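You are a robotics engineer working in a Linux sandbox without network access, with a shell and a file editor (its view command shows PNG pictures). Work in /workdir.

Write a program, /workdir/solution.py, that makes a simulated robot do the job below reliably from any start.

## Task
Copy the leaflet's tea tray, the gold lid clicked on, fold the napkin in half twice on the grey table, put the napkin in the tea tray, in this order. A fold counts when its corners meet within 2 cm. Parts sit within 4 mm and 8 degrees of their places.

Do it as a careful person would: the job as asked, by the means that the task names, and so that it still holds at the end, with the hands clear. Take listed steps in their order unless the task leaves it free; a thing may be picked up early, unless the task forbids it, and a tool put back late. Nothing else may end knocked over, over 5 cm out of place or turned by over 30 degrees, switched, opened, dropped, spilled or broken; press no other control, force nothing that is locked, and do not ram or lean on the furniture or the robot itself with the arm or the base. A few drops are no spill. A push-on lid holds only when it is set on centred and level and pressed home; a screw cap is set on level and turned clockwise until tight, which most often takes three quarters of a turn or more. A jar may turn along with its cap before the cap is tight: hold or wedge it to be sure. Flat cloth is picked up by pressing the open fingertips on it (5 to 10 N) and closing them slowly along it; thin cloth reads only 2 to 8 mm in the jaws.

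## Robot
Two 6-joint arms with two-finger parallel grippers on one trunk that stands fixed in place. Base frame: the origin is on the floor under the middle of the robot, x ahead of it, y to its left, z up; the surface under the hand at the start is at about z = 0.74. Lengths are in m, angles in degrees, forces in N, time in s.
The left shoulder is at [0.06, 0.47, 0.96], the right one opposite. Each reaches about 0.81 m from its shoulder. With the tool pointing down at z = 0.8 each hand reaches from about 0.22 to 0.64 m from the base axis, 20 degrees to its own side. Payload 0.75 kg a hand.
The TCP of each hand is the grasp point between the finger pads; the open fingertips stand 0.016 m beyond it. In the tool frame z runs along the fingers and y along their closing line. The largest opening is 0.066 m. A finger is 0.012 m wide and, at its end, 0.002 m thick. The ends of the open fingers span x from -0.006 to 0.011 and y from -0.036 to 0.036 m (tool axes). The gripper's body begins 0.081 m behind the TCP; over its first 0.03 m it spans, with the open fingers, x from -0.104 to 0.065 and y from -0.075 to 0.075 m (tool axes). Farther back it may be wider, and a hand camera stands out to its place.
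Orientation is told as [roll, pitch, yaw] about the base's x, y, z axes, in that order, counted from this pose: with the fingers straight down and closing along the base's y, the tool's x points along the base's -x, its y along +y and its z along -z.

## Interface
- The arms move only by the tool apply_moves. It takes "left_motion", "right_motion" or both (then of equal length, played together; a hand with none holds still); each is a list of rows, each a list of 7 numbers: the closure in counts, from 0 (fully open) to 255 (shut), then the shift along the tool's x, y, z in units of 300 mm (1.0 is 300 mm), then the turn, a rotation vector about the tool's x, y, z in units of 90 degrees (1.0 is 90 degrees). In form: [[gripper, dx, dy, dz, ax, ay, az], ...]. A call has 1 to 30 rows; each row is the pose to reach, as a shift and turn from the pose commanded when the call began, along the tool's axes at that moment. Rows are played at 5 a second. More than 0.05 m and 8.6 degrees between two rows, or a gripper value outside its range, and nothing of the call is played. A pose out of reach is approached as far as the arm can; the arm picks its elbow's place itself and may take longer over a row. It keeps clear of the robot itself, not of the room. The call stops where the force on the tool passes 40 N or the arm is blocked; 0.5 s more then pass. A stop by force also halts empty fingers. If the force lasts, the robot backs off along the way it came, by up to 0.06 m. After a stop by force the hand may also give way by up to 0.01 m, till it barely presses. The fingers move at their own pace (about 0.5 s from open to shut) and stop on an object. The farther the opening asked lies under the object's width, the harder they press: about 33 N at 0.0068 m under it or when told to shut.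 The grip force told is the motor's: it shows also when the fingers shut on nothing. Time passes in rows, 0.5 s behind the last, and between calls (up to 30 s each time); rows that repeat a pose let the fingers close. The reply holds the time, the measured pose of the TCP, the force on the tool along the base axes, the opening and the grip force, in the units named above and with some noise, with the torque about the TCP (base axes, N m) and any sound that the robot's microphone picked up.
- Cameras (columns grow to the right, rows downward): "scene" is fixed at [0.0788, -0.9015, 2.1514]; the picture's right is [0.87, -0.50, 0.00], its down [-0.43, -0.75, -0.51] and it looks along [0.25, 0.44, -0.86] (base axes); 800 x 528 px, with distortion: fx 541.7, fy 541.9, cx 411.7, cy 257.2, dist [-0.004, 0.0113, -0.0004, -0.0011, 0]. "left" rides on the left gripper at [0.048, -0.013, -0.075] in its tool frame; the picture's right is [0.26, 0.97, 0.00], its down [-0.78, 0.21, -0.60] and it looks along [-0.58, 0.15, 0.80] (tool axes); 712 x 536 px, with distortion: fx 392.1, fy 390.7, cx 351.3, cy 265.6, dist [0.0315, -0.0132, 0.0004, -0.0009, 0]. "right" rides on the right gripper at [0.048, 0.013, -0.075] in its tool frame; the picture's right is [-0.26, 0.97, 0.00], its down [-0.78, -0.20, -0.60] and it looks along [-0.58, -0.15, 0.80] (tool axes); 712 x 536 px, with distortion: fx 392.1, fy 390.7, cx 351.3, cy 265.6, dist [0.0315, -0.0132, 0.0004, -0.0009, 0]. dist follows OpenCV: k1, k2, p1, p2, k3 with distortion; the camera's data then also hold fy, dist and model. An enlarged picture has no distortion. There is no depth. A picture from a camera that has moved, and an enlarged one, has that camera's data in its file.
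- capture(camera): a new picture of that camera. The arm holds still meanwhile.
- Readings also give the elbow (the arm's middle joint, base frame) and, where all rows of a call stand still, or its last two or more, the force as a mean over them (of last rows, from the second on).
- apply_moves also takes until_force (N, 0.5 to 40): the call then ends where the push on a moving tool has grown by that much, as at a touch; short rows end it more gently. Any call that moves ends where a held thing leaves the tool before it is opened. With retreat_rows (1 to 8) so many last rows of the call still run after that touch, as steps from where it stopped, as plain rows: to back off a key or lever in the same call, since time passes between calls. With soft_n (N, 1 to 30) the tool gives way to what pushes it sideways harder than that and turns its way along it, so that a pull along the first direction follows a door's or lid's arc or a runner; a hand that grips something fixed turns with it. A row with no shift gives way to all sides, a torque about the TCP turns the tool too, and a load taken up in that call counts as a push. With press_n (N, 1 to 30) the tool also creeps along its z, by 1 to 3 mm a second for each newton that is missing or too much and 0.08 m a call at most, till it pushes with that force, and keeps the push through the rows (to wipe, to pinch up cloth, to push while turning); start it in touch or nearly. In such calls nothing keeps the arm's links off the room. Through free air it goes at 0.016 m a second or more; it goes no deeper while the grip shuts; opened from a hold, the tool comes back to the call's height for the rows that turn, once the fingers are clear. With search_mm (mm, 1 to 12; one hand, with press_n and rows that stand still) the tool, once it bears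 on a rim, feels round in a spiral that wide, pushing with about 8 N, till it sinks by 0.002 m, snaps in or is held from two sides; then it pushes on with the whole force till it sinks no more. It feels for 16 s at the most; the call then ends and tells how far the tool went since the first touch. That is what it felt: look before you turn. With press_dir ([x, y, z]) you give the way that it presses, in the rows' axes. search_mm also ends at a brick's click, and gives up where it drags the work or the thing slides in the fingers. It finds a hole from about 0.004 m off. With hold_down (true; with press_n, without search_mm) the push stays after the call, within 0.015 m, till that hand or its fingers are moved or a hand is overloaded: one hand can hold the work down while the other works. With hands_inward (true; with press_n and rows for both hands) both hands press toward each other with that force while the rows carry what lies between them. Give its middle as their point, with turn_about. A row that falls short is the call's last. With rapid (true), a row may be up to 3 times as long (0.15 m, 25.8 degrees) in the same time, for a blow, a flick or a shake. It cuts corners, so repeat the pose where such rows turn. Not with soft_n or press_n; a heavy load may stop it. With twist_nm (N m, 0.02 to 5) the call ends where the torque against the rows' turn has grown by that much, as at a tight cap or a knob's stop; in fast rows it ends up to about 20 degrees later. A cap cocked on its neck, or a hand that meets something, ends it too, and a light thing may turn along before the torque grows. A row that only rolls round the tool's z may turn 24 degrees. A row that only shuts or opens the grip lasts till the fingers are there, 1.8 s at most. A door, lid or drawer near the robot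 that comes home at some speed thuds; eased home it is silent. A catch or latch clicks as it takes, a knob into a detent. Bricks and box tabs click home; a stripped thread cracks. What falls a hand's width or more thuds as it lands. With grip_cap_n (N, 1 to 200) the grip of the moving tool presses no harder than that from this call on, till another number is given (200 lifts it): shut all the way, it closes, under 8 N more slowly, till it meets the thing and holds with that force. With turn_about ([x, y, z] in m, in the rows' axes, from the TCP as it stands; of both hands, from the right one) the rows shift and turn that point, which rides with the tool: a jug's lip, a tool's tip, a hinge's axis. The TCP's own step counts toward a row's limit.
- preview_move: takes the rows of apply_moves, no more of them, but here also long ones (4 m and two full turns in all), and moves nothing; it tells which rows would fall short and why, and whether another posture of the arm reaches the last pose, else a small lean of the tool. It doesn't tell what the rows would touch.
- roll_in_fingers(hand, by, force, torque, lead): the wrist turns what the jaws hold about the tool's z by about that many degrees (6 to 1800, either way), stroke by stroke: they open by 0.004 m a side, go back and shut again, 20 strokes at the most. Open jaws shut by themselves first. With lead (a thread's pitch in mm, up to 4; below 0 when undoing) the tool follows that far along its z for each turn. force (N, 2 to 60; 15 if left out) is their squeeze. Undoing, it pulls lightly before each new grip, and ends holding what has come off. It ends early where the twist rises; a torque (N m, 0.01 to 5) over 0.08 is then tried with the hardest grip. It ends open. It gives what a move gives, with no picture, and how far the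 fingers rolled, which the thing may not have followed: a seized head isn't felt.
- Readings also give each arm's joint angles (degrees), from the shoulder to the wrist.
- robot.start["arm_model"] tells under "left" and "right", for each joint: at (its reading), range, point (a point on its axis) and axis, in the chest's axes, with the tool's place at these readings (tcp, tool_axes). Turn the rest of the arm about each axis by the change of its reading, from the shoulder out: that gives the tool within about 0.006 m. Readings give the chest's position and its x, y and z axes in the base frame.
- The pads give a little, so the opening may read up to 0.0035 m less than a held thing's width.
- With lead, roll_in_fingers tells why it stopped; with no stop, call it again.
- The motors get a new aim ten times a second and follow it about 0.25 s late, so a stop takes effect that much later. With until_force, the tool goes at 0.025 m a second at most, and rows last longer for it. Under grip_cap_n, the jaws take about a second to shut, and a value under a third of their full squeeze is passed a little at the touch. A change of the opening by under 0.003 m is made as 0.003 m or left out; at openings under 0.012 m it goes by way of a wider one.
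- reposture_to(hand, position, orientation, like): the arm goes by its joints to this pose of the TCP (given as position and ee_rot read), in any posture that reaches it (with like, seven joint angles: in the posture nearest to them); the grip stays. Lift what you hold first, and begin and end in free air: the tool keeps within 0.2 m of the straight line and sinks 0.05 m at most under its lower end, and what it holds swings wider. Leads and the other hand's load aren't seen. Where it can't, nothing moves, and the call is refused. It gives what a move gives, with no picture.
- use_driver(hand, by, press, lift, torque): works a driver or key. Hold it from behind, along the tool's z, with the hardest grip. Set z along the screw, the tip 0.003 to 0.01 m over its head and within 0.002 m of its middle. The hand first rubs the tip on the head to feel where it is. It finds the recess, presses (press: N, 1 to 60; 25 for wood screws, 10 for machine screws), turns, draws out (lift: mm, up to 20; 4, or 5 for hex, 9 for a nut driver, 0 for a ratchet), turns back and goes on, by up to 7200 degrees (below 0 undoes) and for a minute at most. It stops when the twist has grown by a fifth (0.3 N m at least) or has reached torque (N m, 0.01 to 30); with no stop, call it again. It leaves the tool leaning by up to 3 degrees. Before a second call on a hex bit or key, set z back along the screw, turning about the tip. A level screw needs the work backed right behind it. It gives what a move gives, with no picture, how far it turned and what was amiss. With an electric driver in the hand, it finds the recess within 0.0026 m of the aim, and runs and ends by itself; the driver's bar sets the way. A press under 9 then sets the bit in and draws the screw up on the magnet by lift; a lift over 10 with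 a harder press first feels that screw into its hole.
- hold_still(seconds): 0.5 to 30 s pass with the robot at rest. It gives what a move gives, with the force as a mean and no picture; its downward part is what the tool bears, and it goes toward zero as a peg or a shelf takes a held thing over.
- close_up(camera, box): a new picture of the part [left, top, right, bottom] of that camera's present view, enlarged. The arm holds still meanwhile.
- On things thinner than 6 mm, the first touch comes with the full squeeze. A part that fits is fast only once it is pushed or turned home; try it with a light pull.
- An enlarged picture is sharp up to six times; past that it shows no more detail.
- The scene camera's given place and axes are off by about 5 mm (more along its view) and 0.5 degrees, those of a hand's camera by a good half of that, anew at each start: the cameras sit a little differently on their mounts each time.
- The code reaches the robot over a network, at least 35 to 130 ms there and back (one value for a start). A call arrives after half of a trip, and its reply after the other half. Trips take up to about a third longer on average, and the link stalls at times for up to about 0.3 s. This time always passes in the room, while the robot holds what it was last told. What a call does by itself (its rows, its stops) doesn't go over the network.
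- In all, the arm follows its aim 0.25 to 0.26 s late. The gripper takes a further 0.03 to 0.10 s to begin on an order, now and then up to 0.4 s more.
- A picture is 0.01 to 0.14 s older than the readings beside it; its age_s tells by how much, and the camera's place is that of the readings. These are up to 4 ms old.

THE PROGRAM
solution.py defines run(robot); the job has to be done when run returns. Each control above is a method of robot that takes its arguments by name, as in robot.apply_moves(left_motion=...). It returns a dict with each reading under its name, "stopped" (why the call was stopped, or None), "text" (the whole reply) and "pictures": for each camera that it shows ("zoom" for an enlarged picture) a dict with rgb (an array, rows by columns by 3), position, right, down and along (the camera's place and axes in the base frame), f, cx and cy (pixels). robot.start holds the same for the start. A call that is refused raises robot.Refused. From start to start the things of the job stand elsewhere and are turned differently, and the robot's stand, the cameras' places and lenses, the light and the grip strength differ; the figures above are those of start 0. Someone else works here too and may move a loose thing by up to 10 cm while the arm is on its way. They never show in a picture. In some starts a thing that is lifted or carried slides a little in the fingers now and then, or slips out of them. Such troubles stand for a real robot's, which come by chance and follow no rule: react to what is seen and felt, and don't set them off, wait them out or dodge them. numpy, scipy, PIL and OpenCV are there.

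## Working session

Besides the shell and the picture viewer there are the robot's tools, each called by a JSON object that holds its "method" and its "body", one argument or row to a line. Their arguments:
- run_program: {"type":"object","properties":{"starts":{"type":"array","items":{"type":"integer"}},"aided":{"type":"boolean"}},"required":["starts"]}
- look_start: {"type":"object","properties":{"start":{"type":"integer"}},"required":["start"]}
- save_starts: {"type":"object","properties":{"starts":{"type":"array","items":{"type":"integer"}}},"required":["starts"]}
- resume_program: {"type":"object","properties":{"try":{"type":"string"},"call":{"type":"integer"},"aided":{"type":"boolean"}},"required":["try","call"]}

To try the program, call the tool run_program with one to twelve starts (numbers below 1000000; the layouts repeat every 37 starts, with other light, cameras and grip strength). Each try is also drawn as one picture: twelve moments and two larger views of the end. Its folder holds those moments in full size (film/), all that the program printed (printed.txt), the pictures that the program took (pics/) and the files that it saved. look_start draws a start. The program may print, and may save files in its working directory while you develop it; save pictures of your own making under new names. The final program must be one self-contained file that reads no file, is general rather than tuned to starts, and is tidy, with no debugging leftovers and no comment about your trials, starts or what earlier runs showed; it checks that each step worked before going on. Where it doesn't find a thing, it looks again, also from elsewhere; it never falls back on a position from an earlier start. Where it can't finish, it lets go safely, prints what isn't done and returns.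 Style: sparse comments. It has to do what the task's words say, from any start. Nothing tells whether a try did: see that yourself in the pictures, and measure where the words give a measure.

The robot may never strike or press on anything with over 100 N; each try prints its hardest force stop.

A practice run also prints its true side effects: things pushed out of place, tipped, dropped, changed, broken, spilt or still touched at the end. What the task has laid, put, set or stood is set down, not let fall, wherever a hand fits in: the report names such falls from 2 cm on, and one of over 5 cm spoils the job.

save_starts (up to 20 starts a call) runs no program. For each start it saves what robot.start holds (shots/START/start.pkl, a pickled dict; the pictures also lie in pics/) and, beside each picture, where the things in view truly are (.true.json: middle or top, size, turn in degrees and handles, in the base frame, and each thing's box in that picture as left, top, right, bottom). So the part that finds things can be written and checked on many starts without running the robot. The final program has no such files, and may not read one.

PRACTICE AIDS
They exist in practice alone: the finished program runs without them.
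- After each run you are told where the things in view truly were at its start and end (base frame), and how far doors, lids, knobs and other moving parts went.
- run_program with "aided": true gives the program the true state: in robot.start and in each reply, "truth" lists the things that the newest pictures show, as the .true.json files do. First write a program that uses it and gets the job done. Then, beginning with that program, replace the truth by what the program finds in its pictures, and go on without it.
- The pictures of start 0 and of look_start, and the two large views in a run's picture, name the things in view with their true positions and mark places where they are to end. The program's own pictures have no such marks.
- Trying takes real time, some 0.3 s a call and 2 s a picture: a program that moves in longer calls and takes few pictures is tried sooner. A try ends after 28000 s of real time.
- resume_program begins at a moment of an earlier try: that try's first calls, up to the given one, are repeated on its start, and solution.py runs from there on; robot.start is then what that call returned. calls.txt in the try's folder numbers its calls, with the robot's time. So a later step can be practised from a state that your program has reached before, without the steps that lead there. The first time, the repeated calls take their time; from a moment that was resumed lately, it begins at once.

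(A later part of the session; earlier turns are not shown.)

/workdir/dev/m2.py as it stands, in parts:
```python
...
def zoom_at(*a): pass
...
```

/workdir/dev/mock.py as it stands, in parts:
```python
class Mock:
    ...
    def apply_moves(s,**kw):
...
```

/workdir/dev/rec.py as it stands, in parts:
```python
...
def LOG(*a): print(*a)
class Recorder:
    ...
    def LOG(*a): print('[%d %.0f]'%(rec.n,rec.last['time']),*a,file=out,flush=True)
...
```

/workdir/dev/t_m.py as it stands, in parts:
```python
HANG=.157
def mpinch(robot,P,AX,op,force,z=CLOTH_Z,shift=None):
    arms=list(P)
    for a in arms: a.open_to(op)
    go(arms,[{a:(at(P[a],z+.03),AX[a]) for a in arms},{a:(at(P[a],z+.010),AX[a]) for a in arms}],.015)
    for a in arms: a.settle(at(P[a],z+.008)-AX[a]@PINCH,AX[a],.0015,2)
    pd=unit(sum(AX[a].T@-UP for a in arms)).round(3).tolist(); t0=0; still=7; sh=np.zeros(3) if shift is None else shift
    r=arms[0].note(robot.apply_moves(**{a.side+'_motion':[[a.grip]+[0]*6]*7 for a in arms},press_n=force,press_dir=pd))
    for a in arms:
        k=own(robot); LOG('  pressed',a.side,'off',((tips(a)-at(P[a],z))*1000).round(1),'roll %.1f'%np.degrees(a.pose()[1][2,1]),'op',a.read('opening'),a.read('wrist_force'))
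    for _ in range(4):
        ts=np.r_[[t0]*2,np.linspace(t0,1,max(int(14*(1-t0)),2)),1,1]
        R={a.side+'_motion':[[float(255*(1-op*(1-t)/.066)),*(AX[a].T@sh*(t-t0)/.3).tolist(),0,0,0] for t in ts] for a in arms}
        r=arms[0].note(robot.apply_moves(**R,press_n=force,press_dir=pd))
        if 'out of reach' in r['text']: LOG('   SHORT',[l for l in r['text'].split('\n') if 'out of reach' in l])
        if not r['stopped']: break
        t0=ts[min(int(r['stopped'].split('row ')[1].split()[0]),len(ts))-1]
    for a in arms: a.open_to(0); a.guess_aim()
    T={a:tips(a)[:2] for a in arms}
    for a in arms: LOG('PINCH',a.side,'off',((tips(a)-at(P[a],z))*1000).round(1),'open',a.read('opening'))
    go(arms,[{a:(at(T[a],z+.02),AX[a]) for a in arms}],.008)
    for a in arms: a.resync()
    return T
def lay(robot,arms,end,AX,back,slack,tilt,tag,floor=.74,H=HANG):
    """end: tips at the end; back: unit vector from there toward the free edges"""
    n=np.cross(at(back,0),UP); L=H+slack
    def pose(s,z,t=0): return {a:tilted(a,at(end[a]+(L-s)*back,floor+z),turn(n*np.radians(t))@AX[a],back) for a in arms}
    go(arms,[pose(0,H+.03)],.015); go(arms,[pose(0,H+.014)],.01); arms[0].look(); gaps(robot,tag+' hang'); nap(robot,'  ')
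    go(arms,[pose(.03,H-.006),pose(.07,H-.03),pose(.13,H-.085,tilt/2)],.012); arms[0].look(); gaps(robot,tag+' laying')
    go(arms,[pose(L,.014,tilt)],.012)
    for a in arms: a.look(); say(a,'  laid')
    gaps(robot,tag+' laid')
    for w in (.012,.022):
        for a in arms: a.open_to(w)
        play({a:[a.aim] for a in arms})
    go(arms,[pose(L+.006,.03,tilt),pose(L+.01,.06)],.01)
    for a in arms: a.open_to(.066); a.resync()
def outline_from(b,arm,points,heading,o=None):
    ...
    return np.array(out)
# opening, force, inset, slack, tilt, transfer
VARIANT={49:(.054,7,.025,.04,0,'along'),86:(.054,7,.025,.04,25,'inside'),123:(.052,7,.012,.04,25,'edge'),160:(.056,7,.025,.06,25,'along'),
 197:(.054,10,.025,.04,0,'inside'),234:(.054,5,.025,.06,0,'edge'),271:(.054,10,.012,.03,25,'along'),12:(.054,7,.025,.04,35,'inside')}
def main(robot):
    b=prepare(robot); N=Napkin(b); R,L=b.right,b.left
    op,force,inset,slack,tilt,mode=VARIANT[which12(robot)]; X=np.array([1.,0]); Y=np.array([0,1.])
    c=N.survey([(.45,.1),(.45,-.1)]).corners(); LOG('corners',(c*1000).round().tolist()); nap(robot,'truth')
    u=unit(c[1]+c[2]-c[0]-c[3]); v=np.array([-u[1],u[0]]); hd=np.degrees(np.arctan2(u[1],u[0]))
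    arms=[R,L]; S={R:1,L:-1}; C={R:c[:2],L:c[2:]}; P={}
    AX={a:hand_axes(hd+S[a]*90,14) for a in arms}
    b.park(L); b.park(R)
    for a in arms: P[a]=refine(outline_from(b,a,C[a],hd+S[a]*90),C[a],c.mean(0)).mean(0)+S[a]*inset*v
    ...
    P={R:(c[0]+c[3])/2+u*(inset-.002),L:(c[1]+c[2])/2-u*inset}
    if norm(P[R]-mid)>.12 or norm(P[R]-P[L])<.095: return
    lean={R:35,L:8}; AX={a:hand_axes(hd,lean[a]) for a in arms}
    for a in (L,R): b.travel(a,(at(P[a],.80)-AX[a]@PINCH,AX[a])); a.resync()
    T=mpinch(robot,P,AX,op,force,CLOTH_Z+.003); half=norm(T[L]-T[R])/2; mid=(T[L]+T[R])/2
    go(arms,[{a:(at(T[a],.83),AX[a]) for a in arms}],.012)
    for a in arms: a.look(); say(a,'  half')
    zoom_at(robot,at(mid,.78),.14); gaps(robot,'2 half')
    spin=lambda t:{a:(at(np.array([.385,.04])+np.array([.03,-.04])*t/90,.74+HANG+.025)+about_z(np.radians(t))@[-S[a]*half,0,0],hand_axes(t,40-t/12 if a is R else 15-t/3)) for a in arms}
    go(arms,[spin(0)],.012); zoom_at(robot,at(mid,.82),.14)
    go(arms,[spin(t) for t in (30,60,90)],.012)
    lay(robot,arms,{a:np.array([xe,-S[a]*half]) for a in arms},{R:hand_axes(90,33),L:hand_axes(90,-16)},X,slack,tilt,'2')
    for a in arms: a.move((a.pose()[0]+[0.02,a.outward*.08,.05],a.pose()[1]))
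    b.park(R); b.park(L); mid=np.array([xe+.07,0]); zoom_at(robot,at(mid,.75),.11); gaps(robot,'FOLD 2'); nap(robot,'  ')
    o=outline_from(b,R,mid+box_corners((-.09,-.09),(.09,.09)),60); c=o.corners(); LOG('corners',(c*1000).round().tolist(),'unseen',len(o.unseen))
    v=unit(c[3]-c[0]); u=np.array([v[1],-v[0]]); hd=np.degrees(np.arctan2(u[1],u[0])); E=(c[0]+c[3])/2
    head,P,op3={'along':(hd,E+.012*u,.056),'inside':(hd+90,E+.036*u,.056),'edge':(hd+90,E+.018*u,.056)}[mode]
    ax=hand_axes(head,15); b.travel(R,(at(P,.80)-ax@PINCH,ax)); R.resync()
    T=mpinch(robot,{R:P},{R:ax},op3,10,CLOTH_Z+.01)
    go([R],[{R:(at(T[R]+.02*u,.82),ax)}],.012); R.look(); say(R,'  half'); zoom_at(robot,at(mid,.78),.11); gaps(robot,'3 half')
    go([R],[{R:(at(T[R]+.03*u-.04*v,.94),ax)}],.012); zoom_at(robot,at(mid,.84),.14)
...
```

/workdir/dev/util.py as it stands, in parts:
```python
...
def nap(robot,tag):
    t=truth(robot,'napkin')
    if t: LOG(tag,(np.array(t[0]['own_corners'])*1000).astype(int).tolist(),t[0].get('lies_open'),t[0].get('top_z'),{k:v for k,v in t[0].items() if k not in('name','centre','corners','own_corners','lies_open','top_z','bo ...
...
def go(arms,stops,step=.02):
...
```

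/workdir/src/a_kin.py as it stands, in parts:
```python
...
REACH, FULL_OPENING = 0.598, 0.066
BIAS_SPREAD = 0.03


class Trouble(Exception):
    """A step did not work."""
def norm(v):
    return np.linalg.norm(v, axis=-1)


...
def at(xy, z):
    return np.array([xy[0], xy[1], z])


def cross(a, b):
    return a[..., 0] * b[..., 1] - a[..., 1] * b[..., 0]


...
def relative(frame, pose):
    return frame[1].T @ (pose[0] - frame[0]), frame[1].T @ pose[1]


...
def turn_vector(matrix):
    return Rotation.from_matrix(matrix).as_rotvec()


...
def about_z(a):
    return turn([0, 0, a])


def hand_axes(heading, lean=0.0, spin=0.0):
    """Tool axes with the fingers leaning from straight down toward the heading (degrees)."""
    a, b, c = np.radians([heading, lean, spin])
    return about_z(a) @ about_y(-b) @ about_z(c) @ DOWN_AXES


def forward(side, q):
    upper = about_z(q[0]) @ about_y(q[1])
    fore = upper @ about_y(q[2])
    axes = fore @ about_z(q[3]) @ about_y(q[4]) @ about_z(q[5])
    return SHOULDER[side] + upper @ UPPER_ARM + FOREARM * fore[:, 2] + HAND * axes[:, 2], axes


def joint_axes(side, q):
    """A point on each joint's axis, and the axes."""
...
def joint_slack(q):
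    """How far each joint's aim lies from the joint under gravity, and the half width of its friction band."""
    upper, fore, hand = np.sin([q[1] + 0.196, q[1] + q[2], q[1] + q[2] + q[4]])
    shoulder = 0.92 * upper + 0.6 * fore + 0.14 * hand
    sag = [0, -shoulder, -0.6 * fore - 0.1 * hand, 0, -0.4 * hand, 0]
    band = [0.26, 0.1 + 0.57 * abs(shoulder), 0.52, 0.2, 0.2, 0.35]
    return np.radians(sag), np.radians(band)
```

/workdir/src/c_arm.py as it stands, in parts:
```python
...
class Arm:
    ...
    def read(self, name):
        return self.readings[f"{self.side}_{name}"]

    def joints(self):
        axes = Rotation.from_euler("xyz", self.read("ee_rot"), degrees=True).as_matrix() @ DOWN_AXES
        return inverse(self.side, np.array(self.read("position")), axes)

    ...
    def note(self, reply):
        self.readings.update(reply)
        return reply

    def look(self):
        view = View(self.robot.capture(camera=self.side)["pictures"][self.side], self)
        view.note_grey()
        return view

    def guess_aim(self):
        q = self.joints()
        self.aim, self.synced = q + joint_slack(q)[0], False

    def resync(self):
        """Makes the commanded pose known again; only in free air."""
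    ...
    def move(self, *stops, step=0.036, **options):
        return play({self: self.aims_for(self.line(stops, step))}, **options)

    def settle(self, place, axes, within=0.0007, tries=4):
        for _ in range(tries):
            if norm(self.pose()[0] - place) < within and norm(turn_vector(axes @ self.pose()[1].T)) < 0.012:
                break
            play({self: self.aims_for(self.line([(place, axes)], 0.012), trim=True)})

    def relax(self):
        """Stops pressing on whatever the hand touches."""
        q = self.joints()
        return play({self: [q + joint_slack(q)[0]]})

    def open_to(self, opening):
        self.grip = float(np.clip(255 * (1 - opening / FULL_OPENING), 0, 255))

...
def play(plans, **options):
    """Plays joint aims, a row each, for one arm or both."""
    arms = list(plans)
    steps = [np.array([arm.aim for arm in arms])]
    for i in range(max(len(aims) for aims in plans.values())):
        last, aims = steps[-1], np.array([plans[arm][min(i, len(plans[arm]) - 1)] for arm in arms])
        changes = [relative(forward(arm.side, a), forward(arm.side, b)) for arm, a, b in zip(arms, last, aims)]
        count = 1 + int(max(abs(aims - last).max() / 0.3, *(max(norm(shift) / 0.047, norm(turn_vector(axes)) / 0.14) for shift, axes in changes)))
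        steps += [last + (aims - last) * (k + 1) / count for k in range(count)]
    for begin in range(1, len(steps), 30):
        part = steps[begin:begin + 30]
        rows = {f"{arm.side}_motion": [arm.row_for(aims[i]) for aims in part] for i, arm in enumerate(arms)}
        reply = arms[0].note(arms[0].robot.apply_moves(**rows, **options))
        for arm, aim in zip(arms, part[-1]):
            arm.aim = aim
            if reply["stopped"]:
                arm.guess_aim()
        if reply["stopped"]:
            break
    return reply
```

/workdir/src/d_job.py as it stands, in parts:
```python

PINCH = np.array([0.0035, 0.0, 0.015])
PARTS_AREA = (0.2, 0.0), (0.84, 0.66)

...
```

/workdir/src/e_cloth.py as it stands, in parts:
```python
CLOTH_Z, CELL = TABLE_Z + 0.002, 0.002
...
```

```bash
cd /workdir && python - <<'E'
s=open('src/c_arm.py').read()
s=s.replace('''    def relax(self):''','''    def pressing_aim(self, force):
        """The aim at which the fingertips press straight down from where they are, driven by the shoulder alone."""
        q = self.joints()
        points, pivots = joint_axes(self.side, q + self.bias)
        sag, band = joint_slack(q)
        return q + sag - force * np.cross(pivots, self.tips() - points)[:, 2] / STIFFNESS + band * [0, 1, 0, 0, 0, 0]

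    def tips(self):
        place, axes = self.pose()
        return place + axes @ PINCH

    def relax(self):''')
s=s.replace('''        changes = [relative(forward(arm.side, a), forward(arm.side, b)) for arm, a, b in zip(arms, last, aims)]
        count = 1 + int(max(abs(aims - last).max() / 0.3, *(max(norm(shift) / 0.047, norm(turn_vector(axes)) / 0.14) for shift, axes in changes)))
        steps += [last + (aims - last) * (k + 1) / count for k in range(count)]
''','''        for count in range(1 + int(abs(aims - last).max() / 0.3), 99):
            between = np.linspace(last, aims, count + 1)
            changes = [relative(forward(arm.side, a[k]), forward(arm.side, b[k])) for k, arm in enumerate(arms) for a, b in zip(between, between[1:])]
            if all(norm(shift) < 0.047 and norm(turn_vector(axes)) < 0.14 for shift, axes in changes):
                break
        steps += list(between[1:])
''')
open('src/c_arm.py','w').write(s)
s=open('src/a_kin.py').read()
s=s.replace("BIAS_SPREAD = 0.03\n","BIAS_SPREAD = 0.03\nSTIFFNESS = np.array([120.0, 120, 120, 40, 40, 40])\nPINCH = np.array([0.0035, 0.0, 0.015])\n")
open('src/a_kin.py','w').write(s)
s=open('src/d_job.py').read()
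s=s.replace("PINCH = np.array([0.0035, 0.0, 0.015])\n","")
open('src/d_job.py','w').write(s)

s=open('dev/t_m.py').read()
a=s.index('def mpinch'); b=s.index('def lay')
s=s[:a]+'''def mpinch(robot,P,AX,op,force,z=CLOTH_Z):
    Z={a:z for a in P}; arms=list(P)
    def st(a,tag): LOG(tag,a.side,'off',((tips(a)-at(P[a],z))*1000).round(1),'roll %.1f'%np.degrees(a.pose()[1][2,1]),'op',a.read('opening'),a.read('wrist_force'))
    for attempt in range(3):
        for a in arms: a.open_to(op)
        todo=arms
        for k in range(2):
            go(todo,[{a:(at(P[a],Z[a]+.025),AX[a]) for a in todo}]*(k==0)+[{a:(at(P[a],Z[a]+.009),AX[a]) for a in todo}],.015)
            for a in todo: a.settle(at(P[a],Z[a]+.007)-AX[a]@PINCH,AX[a],.0012,2)
            go(todo,[{a:(at(P[a],Z[a]+.003),AX[a]) for a in todo}],.003)
            for a in todo: st(a,'  over')
            aim={a:a.pressing_aim(force) for a in todo}
            play({a:list(np.linspace(a.aim,aim[a],5)[1:])+[aim[a]]*2 for a in todo})
            for a in todo: st(a,'  pressed'); Z[a]=tips(a)[2]
            todo=[a for a in todo if abs(a.pose()[1][2,1])>.008 or abs((tips(a)-at(P[a],z))@AX[a][:,1])>.0025]
            if not todo: break
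        rows=[[float(255*(1-w/.066))]+[0]*6 for w in np.r_[np.linspace(op,.012,11)[1:],0]]
        r=arms[0].note(robot.apply_moves(**{a.side+'_motion':rows for a in arms}))
        for a in arms: a.open_to(0)
        if r['stopped']:
            for a in arms: a.guess_aim()
            play({a:[a.aim] for a in arms})
        for a in arms: st(a,'PINCH')
        arms[0].look(); nap(robot,'  pinched')
        missed=[a for a in arms if a.read('opening')<.0008]
        if not missed: break
        held=[a for a in arms if a not in missed]
        if held: play({a:[a.pressing_aim(0)] for a in held})
        arms=missed; go(arms,[{a:(at(P[a],z+.025),AX[a]) for a in arms}],.01)
        for a in arms: a.resync()
    arms=list(P); T={a:tips(a)[:2] for a in arms}
    go(arms,[{a:(at(T[a],z+.02),AX[a]) for a in arms}],.006)
    for a in arms: a.resync(); st(a,'  lifted')
    return T
'''+s[b:]
a=s.index("    for w in (.012,.022):"); b=s.index("    for a in arms: a.open_to(.066); a.resync()")
s=s[:a]+'''    for a in arms: a.open_to(.018)
    play({a:[a.aim] for a in arms})
    go(arms,[pose(L+.028,.014+.008*tilt/25,tilt),pose(L+.032,.06)],.008)
'''+s[b:]
a=s.index('# opening, force'); b=s.index('def main')
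s=s[:a]+'''# opening, force, inset, slack, tilt, transfer
VARIANT={49:(.054,7,.025,.04,0,'along'),86:(.054,7,.025,.04,20,'inside'),123:(.052,7,.025,.04,20,'edge'),160:(.052,10,.025,.05,20,'along'),
 197:(.054,10,.025,.04,0,'inside'),234:(.054,5,.025,.05,0,'edge'),271:(.054,10,.015,.03,20,'along'),12:(.052,7,.015,.04,0,'inside')}
'''+s[b:]
s=s.replace("y0=.046","y0=.07")
a=s.index("    spin=lambda"); b=s.index("    for a in arms: a.move((a.pose()[0]+[0.02")
s=s[:a]+'''    spin=lambda t:{a:(at(np.array([.39,.06])+np.array([.03,0])*t/50,.74+HANG+.025)+about_z(np.radians(t))@[-S[a]*half,0,0],hand_axes(t,40-t/5 if a is R else 15-t/3)) for a in arms}
    go(arms,[spin(0)],.012); zoom_at(robot,at(mid,.82),.14)
    go(arms,[spin(t) for t in (25,50)],.012); w=about_z(np.radians(50))[:2,0]; back=np.array([w[1],-w[0]])
    lay(robot,arms,{a:np.array([.355,.075])-S[a]*half*w for a in arms},{R:hand_axes(50,28),L:hand_axes(50,0)},back,slack,tilt/2,'2')
'''+s[b:]
open('dev/t_m.py','w').write(s)
E
grep -n "mid=np.array(\[xe+.07,0\])" -A12 dev/t_m.py | head -5
```

```text
105:    b.park(R); b.park(L); mid=np.array([xe+.07,0]); zoom_at(robot,at(mid,.75),.11); gaps(robot,'FOLD 2'); nap(robot,'  ')
106-    o=outline_from(b,R,mid+box_corners((-.09,-.09),(.09,.09)),60); c=o.corners(); LOG('corners',(c*1000).round().tolist(),'unseen',len(o.unseen))
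107-    v=unit(c[3]-c[0]); u=np.array([v[1],-v[0]]); hd=np.degrees(np.arctan2(u[1],u[0])); E=(c[0]+c[3])/2
108-    head,P,op3={'along':(hd,E+.012*u,.056),'inside':(hd+90,E+.036*u,.056),'edge':(hd+90,E+.018*u,.056)}[mode]
109-    ax=hand_axes(head,15); b.travel(R,(at(P,.80)-ax@PINCH,ax)); R.resync()
```

```bash
cd /workdir && ls && ls src dev runs | head -150 && wc -l src/*.py dev/util.py dev/t_m.py
```

```text
dev
pics
runs
shots
solution.py
src
start0
dev:
base0.py
cl.py
data.py
e1.py
e10.py
e11.py
e2.pkl
e2.py
e3.py
e4.pkl
e4.py
e5.py
e6.pkl
e6.py
e7.py
e8.py
e9.pkl
e9.py
fg.py
fg2.py
fg3.py
fit0.pkl
fit0.py
fr.py
fr2.py
fr3.py
kin.py
lab.py
leaf.py
m.jpg
m1.jpg
m1.py
m2.jpg
m2.py
m3.jpg
mk.sh
mock.py
mont.py
n001.jpg
n002.jpg
n003.jpg
n004.jpg
n005.jpg
n006.jpg
n007.jpg
n008.jpg
n009.jpg
n010.jpg
n011.jpg
n012.jpg
n013.jpg
n014.jpg
n015.jpg
n016.jpg
n017.jpg
n018.jpg
n019.jpg
n020.jpg
ov0.jpg
ov1.jpg
ov2.jpg
ov3.jpg
ov4.jpg
ov5.jpg
ov6.jpg
overview.py
overview.txt
pk.py
prof.py
q.py
rec.py
stats.py
t_cl.py
t_ctl.py
t_data.py
t_e.py
t_fold.py
t_m.py
t_mid.py
t_pinch.py
t_tray.py
t_u.py
t_z.py
util.py
v0.py

runs:
002_start1
004_start1
005_start1
006_start12
006_start3
007_start16
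007_start27
008_start1
008_start27
009_start12
009_start15
009_start16
009_start18
009_start2
009_start26
009_start7
009_start9
010_start1
010_start15
010_start2
010_start9
011_start1
011_start15
011_start2
012_start1
012_start15
012_start2
012_start27
013_start12
013_start23
013_start25
013_start6
014_start12
014_start23
014_start25
014_start6
016_start123
016_start160
016_start197
016_start234
016_start271
016_start49
016_start86
017_start12
017_start123
017_start160
017_start197
017_start234
017_start271
017_start49
017_start86
018_start12
018_start123
018_start160
018_start197
018_start234
018_start271
018_start49
018_start86
019_start12
019_start123
019_start160
  111 src/a_kin.py
  380 src/b_see.py
  186 src/c_arm.py
  415 src/d_job.py
   82 src/e_cloth.py
  145 dev/util.py
  116 dev/t_m.py
 1435 total
```

```bash
cd /workdir && cat src/a_kin.py src/c_arm.py
```

```text
import cv2
import numpy as np
from scipy.optimize import least_squares
from scipy.spatial.transform import Rotation

UP = np.array([0.0, 0.0, 1.0])
DOWN_AXES = np.diag([-1.0, 1.0, -1.0])
SHOULDER = {"left": np.array([0.06, 0.47, 0.96]), "right": np.array([0.06, -0.47, 0.96])}
UPPER_ARM, FOREARM, HAND = np.array([0.0595, 0.0, 0.3]), 0.3, 0.2
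JOINT_LOW = np.radians([-170, -100, 14, -170, 8, -170])
JOINT_HIGH = np.radians([170, 68, 172, 170, 122, 170])
REACH, FULL_OPENING = 0.598, 0.066
BIAS_SPREAD = 0.03
STIFFNESS = np.array([120.0, 120, 120, 40, 40, 40])
PINCH = np.array([0.0035, 0.0, 0.015])


class Trouble(Exception):
    """A step did not work."""


def norm(v):
    return np.linalg.norm(v, axis=-1)


def unit(v):
    return v / (norm(v)[..., None] + 1e-12)


def at(xy, z):
    return np.array([xy[0], xy[1], z])


def cross(a, b):
    return a[..., 0] * b[..., 1] - a[..., 1] * b[..., 0]


def compose(outer, inner):
    return outer[0] + outer[1] @ inner[0], outer[1] @ inner[1]


def relative(frame, pose):
    return frame[1].T @ (pose[0] - frame[0]), frame[1].T @ pose[1]


def swing(a, b):
    """The shortest turn that takes direction a to b."""
    normal = np.cross(a, b)
    return turn(unit(normal if norm(normal) > 1e-9 else np.array([1.0, 0, 0])) * np.arctan2(norm(normal), a @ b))


def axes_about(axis):
    return swing(UP, axis)


def turn(vector):
    return cv2.Rodrigues(np.asarray(vector, float))[0]


def turn_vector(matrix):
    return Rotation.from_matrix(matrix).as_rotvec()


def about_y(a):
    return turn([0, a, 0])


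def about_z(a):
    return turn([0, 0, a])


def hand_axes(heading, lean=0.0, spin=0.0):
    """Tool axes with the fingers leaning from straight down toward the heading (degrees)."""
    a, b, c = np.radians([heading, lean, spin])
    return about_z(a) @ about_y(-b) @ about_z(c) @ DOWN_AXES


def forward(side, q):
    upper = about_z(q[0]) @ about_y(q[1])
    fore = upper @ about_y(q[2])
    axes = fore @ about_z(q[3]) @ about_y(q[4]) @ about_z(q[5])
    return SHOULDER[side] + upper @ UPPER_ARM + FOREARM * fore[:, 2] + HAND * axes[:, 2], axes


def joint_axes(side, q):
    """A point on each joint's axis, and the axes."""
    frames = [about_z(q[0])]
    for about, angle in zip((about_y, about_y, about_z, about_y, about_z), q[1:]):
        frames.append(frames[-1] @ about(angle))
    elbow = SHOULDER[side] + frames[1] @ UPPER_ARM
    wrist = elbow + FOREARM * frames[2][:, 2]
    return np.array([SHOULDER[side]] * 2 + [elbow] * 2 + [wrist] * 2), np.array([f[:, i] for f, i in zip(frames, (2, 1, 1, 2, 1, 2))])


def inverse(side, place, axes):
    wrist = place - HAND * axes[:, 2] - SHOULDER[side]
    span, upper, crook = norm(wrist), norm(UPPER_ARM), np.arctan2(UPPER_ARM[0], UPPER_ARM[2])
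    rise = np.arccos(np.clip((upper ** 2 + span ** 2 - FOREARM ** 2) / (2 * upper * span), -1, 1))
    bend = np.arccos(np.clip((span ** 2 - upper ** 2 - FOREARM ** 2) / (2 * upper * FOREARM), -1, 1))
    q = [np.arctan2(wrist[1], wrist[0]), np.arctan2(norm(wrist[:2]), wrist[2]) - rise - crook, bend + crook]
    m = (about_z(q[0]) @ about_y(q[1] + q[2])).T @ axes
    return np.array(q + [np.arctan2(m[1, 2], m[0, 2]), np.arccos(np.clip(m[2, 2], -1, 1)), np.arctan2(m[2, 1], -m[2, 0])])


def joint_slack(q):
    """How far each joint's aim lies from the joint under gravity, and the half width of its friction band."""
    upper, fore, hand = np.sin([q[1] + 0.196, q[1] + q[2], q[1] + q[2] + q[4]])
    shoulder = 0.92 * upper + 0.6 * fore + 0.14 * hand
    sag = [0, -shoulder, -0.6 * fore - 0.1 * hand, 0, -0.4 * hand, 0]
    band = [0.26, 0.1 + 0.57 * abs(shoulder), 0.52, 0.2, 0.2, 0.35]
    return np.radians(sag), np.radians(band)


def hand_points(opening):
    """Points on the outside of the fingers, the camera and the gripper's body, in the tool frame."""
    points = []
    for s in (0, 0.006, 0.012, 0.02, 0.03, 0.04, 0.052, 0.065, 0.08):
        for x in np.linspace(-0.0012 - 0.36 * s, 0.0086 + 0.205 * s, 3):
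            points += [(x, side * (opening / 2 + y), 0.015 - s) for side in (1, -1) for y in (0.1 * s, 0.0023 + 0.42 * s)]
    points += [(x, y, -0.07) for x in (0.035, 0.05, 0.065) for y in (-0.03, -0.01, 0.01, 0.03)]
    points += [(x, y, -0.081) for x in np.linspace(-0.104, 0.03, 7) for y in np.linspace(-0.075, 0.075, 7)]
    points += [(0.065, y, z) for y in np.linspace(-0.06, 0.06, 5) for z in (-0.081, -0.11, -0.14)]
    return np.array(points)


def body_points(kind):
    a, z = (g.ravel() for g in np.meshgrid(np.linspace(0, 2 * np.pi, 12, endpoint=False), np.linspace(0, kind.height, 4)))
    return np.c_[kind.radius * np.cos(a), kind.radius * np.sin(a), z]


class Arm:
    """One arm, moved in calibrated coordinates, with its joints' sag and friction fed forward."""

    STILL = np.radians([0.025, 0.025, 0.035, 0.08, 0.08, 0.25])

    def __init__(self, robot, readings, side):
        self.robot, self.readings, self.side = robot, readings, side
        self.shoulder, self.outward = SHOULDER[side], 1 if side == "left" else -1
        s = self.outward
        sight = np.array([[0.256 * s, 0.967, 0], [-0.7755, 0.205 * s, -0.597], [-0.577, 0.153 * s, 0.802]]).T
        self.camera = np.array([0.048, -0.013 * s, -0.075]), turn(turn_vector(sight))
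        self.bias = np.zeros(6)
        self.greys, self.grey = [], np.array([145.0, 150.0, 150.0])
        self.grip, self.held = 0.0, None
        self.aim, self.synced = None, False
        self.guess_aim()

    def read(self, name):
        return self.readings[f"{self.side}_{name}"]

    def joints(self):
        axes = Rotation.from_euler("xyz", self.read("ee_rot"), degrees=True).as_matrix() @ DOWN_AXES
        return inverse(self.side, np.array(self.read("position")), axes)

    def pose(self):
        return forward(self.side, self.joints() + self.bias)

    def bearing(self, place):
        return np.degrees(np.arctan2(place[1] - self.shoulder[1], place[0] - self.shoulder[0]))

    def span(self, place, axes):
        return norm(place - HAND * axes[:, 2] - self.shoulder)

    def reaches(self, place, axes, margin=0.0):
        if self.span(place, axes) > REACH - margin:
            return False
        q = inverse(self.side, place, axes)
        return bool(np.all(q > JOINT_LOW + 8 * margin) and np.all(q < JOINT_HIGH - 8 * margin))

    def drawn_in(self, place, axes):
        """The pose, pulled toward the shoulder if it is out of reach."""
        wrist = place - HAND * axes[:, 2] - self.shoulder
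        room = np.sqrt(max((REACH - 0.001) ** 2 - wrist[2] ** 2, 0))
        return place - at(unit(wrist[:2]), 0) * max(norm(wrist[:2]) - room, 0), axes

    def note(self, reply):
        self.readings.update(reply)
        return reply

    def look(self):
        view = View(self.robot.capture(camera=self.side)["pictures"][self.side], self)
        view.note_grey()
        return view

    def guess_aim(self):
        q = self.joints()
        self.aim, self.synced = q + joint_slack(q)[0], False

    def resync(self):
        """Makes the commanded pose known again; only in free air."""
        if self.synced:
            return
        self.guess_aim()
        place, axes = forward(self.side, self.aim)
        angles = Rotation.from_matrix(axes @ DOWN_AXES).as_euler("xyz", degrees=True)
        try:
            self.note(self.robot.reposture_to(hand=self.side, position=place.tolist(), orientation=angles.tolist(),
                                              like=self.read("joint angles")))
            self.synced = True
        except self.robot.Refused:
            pass

    def line(self, stops, step=0.036, start=None):
        """Poses along straight lines through the stops, one a row, slowing down at each stop."""
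        place, axes = start or self.pose()
        poses = []
        for i, (goal, goal_axes) in enumerate(stops):
            rotation = turn_vector(goal_axes @ axes.T)
            count = int(np.ceil(max(norm(goal - place) / step, np.degrees(norm(rotation)) / 6.5) + 1e-6))
            shares = np.arange(1, count + 1) / count
            if norm(goal - place) / count > (0.004 if i == len(stops) - 1 else 0.016):
                shares = np.r_[0.35 / count, shares[:-1], 1 - 0.4 / count, 1 - 0.1 / count, 1]
            poses += [self.drawn_in(place + s * (goal - place), turn(s * rotation) @ axes) for s in shares]
            place, axes = goal, goal_axes
        return poses

    def aims_for(self, poses, trim=False):
        q = self.joints()
        sag, band = joint_slack(q)
        lead = self.aim - q - sag
        excess = (lead - np.clip(lead, -band, band)) * trim
        aims, anchor, lead = [], q, np.zeros(6)
        for place, axes in poses:
            goal = inverse(self.side, place, axes) - self.bias
            moving = abs(goal - anchor) > self.STILL
            lead = np.where(moving, np.sign(goal - anchor), lead)
            anchor = np.where(moving, goal, anchor)
            sag, band = joint_slack(goal)
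            aims.append(goal + sag + band * lead + excess * (excess * lead > 0))
        return aims

    def row_for(self, aim):
        shift, axes = relative(forward(self.side, self.aim), forward(self.side, aim))
        return [self.grip, *(shift / 0.3).tolist(), *(turn_vector(axes) / (np.pi / 2)).tolist()]

    def move(self, *stops, step=0.036, **options):
        return play({self: self.aims_for(self.line(stops, step))}, **options)

    def settle(self, place, axes, within=0.0007, tries=4):
        for _ in range(tries):
            if norm(self.pose()[0] - place) < within and norm(turn_vector(axes @ self.pose()[1].T)) < 0.012:
                break
            play({self: self.aims_for(self.line([(place, axes)], 0.012), trim=True)})

    def pressing_aim(self, force):
        """The aim at which the fingertips press straight down from where they are, driven by the shoulder alone."""
        q = self.joints()
        points, pivots = joint_axes(self.side, q + self.bias)
        sag, band = joint_slack(q)
        return q + sag - force * np.cross(pivots, self.tips() - points)[:, 2] / STIFFNESS + band * [0, 1, 0, 0, 0, 0]

    def tips(self):
        place, axes = self.pose()
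        return place + axes @ PINCH

    def relax(self):
        """Stops pressing on whatever the hand touches."""
        q = self.joints()
        return play({self: [q + joint_slack(q)[0]]})

    def open_to(self, opening):
        self.grip = float(np.clip(255 * (1 - opening / FULL_OPENING), 0, 255))

    def set_opening(self, opening, **options):
        self.open_to(opening)
        return play({self: [self.aim]}, **options)

    def feel(self, rows, **options):
        """Plays rows under force control, after which the commanded pose is no longer known."""
        reply = self.note(self.robot.apply_moves(**{f"{self.side}_motion": rows}, **options))
        self.guess_aim()
        return reply


def play(plans, **options):
    """Plays joint aims, a row each, for one arm or both."""
    arms = list(plans)
    steps = [np.array([arm.aim for arm in arms])]
    for i in range(max(len(aims) for aims in plans.values())):
        last, aims = steps[-1], np.array([plans[arm][min(i, len(plans[arm]) - 1)] for arm in arms])
        for count in range(1 + int(abs(aims - last).max() / 0.3), 99):
            between = np.linspace(last, aims, count + 1)
            changes = [relative(forward(arm.side, a[k]), forward(arm.side, b[k])) for k, arm in enumerate(arms) for a, b in zip(between, between[1:])]
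            if all(norm(shift) < 0.047 and norm(turn_vector(axes)) < 0.14 for shift, axes in changes):
                break
        steps += list(between[1:])
    for begin in range(1, len(steps), 30):
        part = steps[begin:begin + 30]
        rows = {f"{arm.side}_motion": [arm.row_for(aims[i]) for aims in part] for i, arm in enumerate(arms)}
        reply = arms[0].note(arms[0].robot.apply_moves(**rows, **options))
        for arm, aim in zip(arms, part[-1]):
            arm.aim = aim
            if reply["stopped"]:
                arm.guess_aim()
        if reply["stopped"]:
            break
    return reply
```

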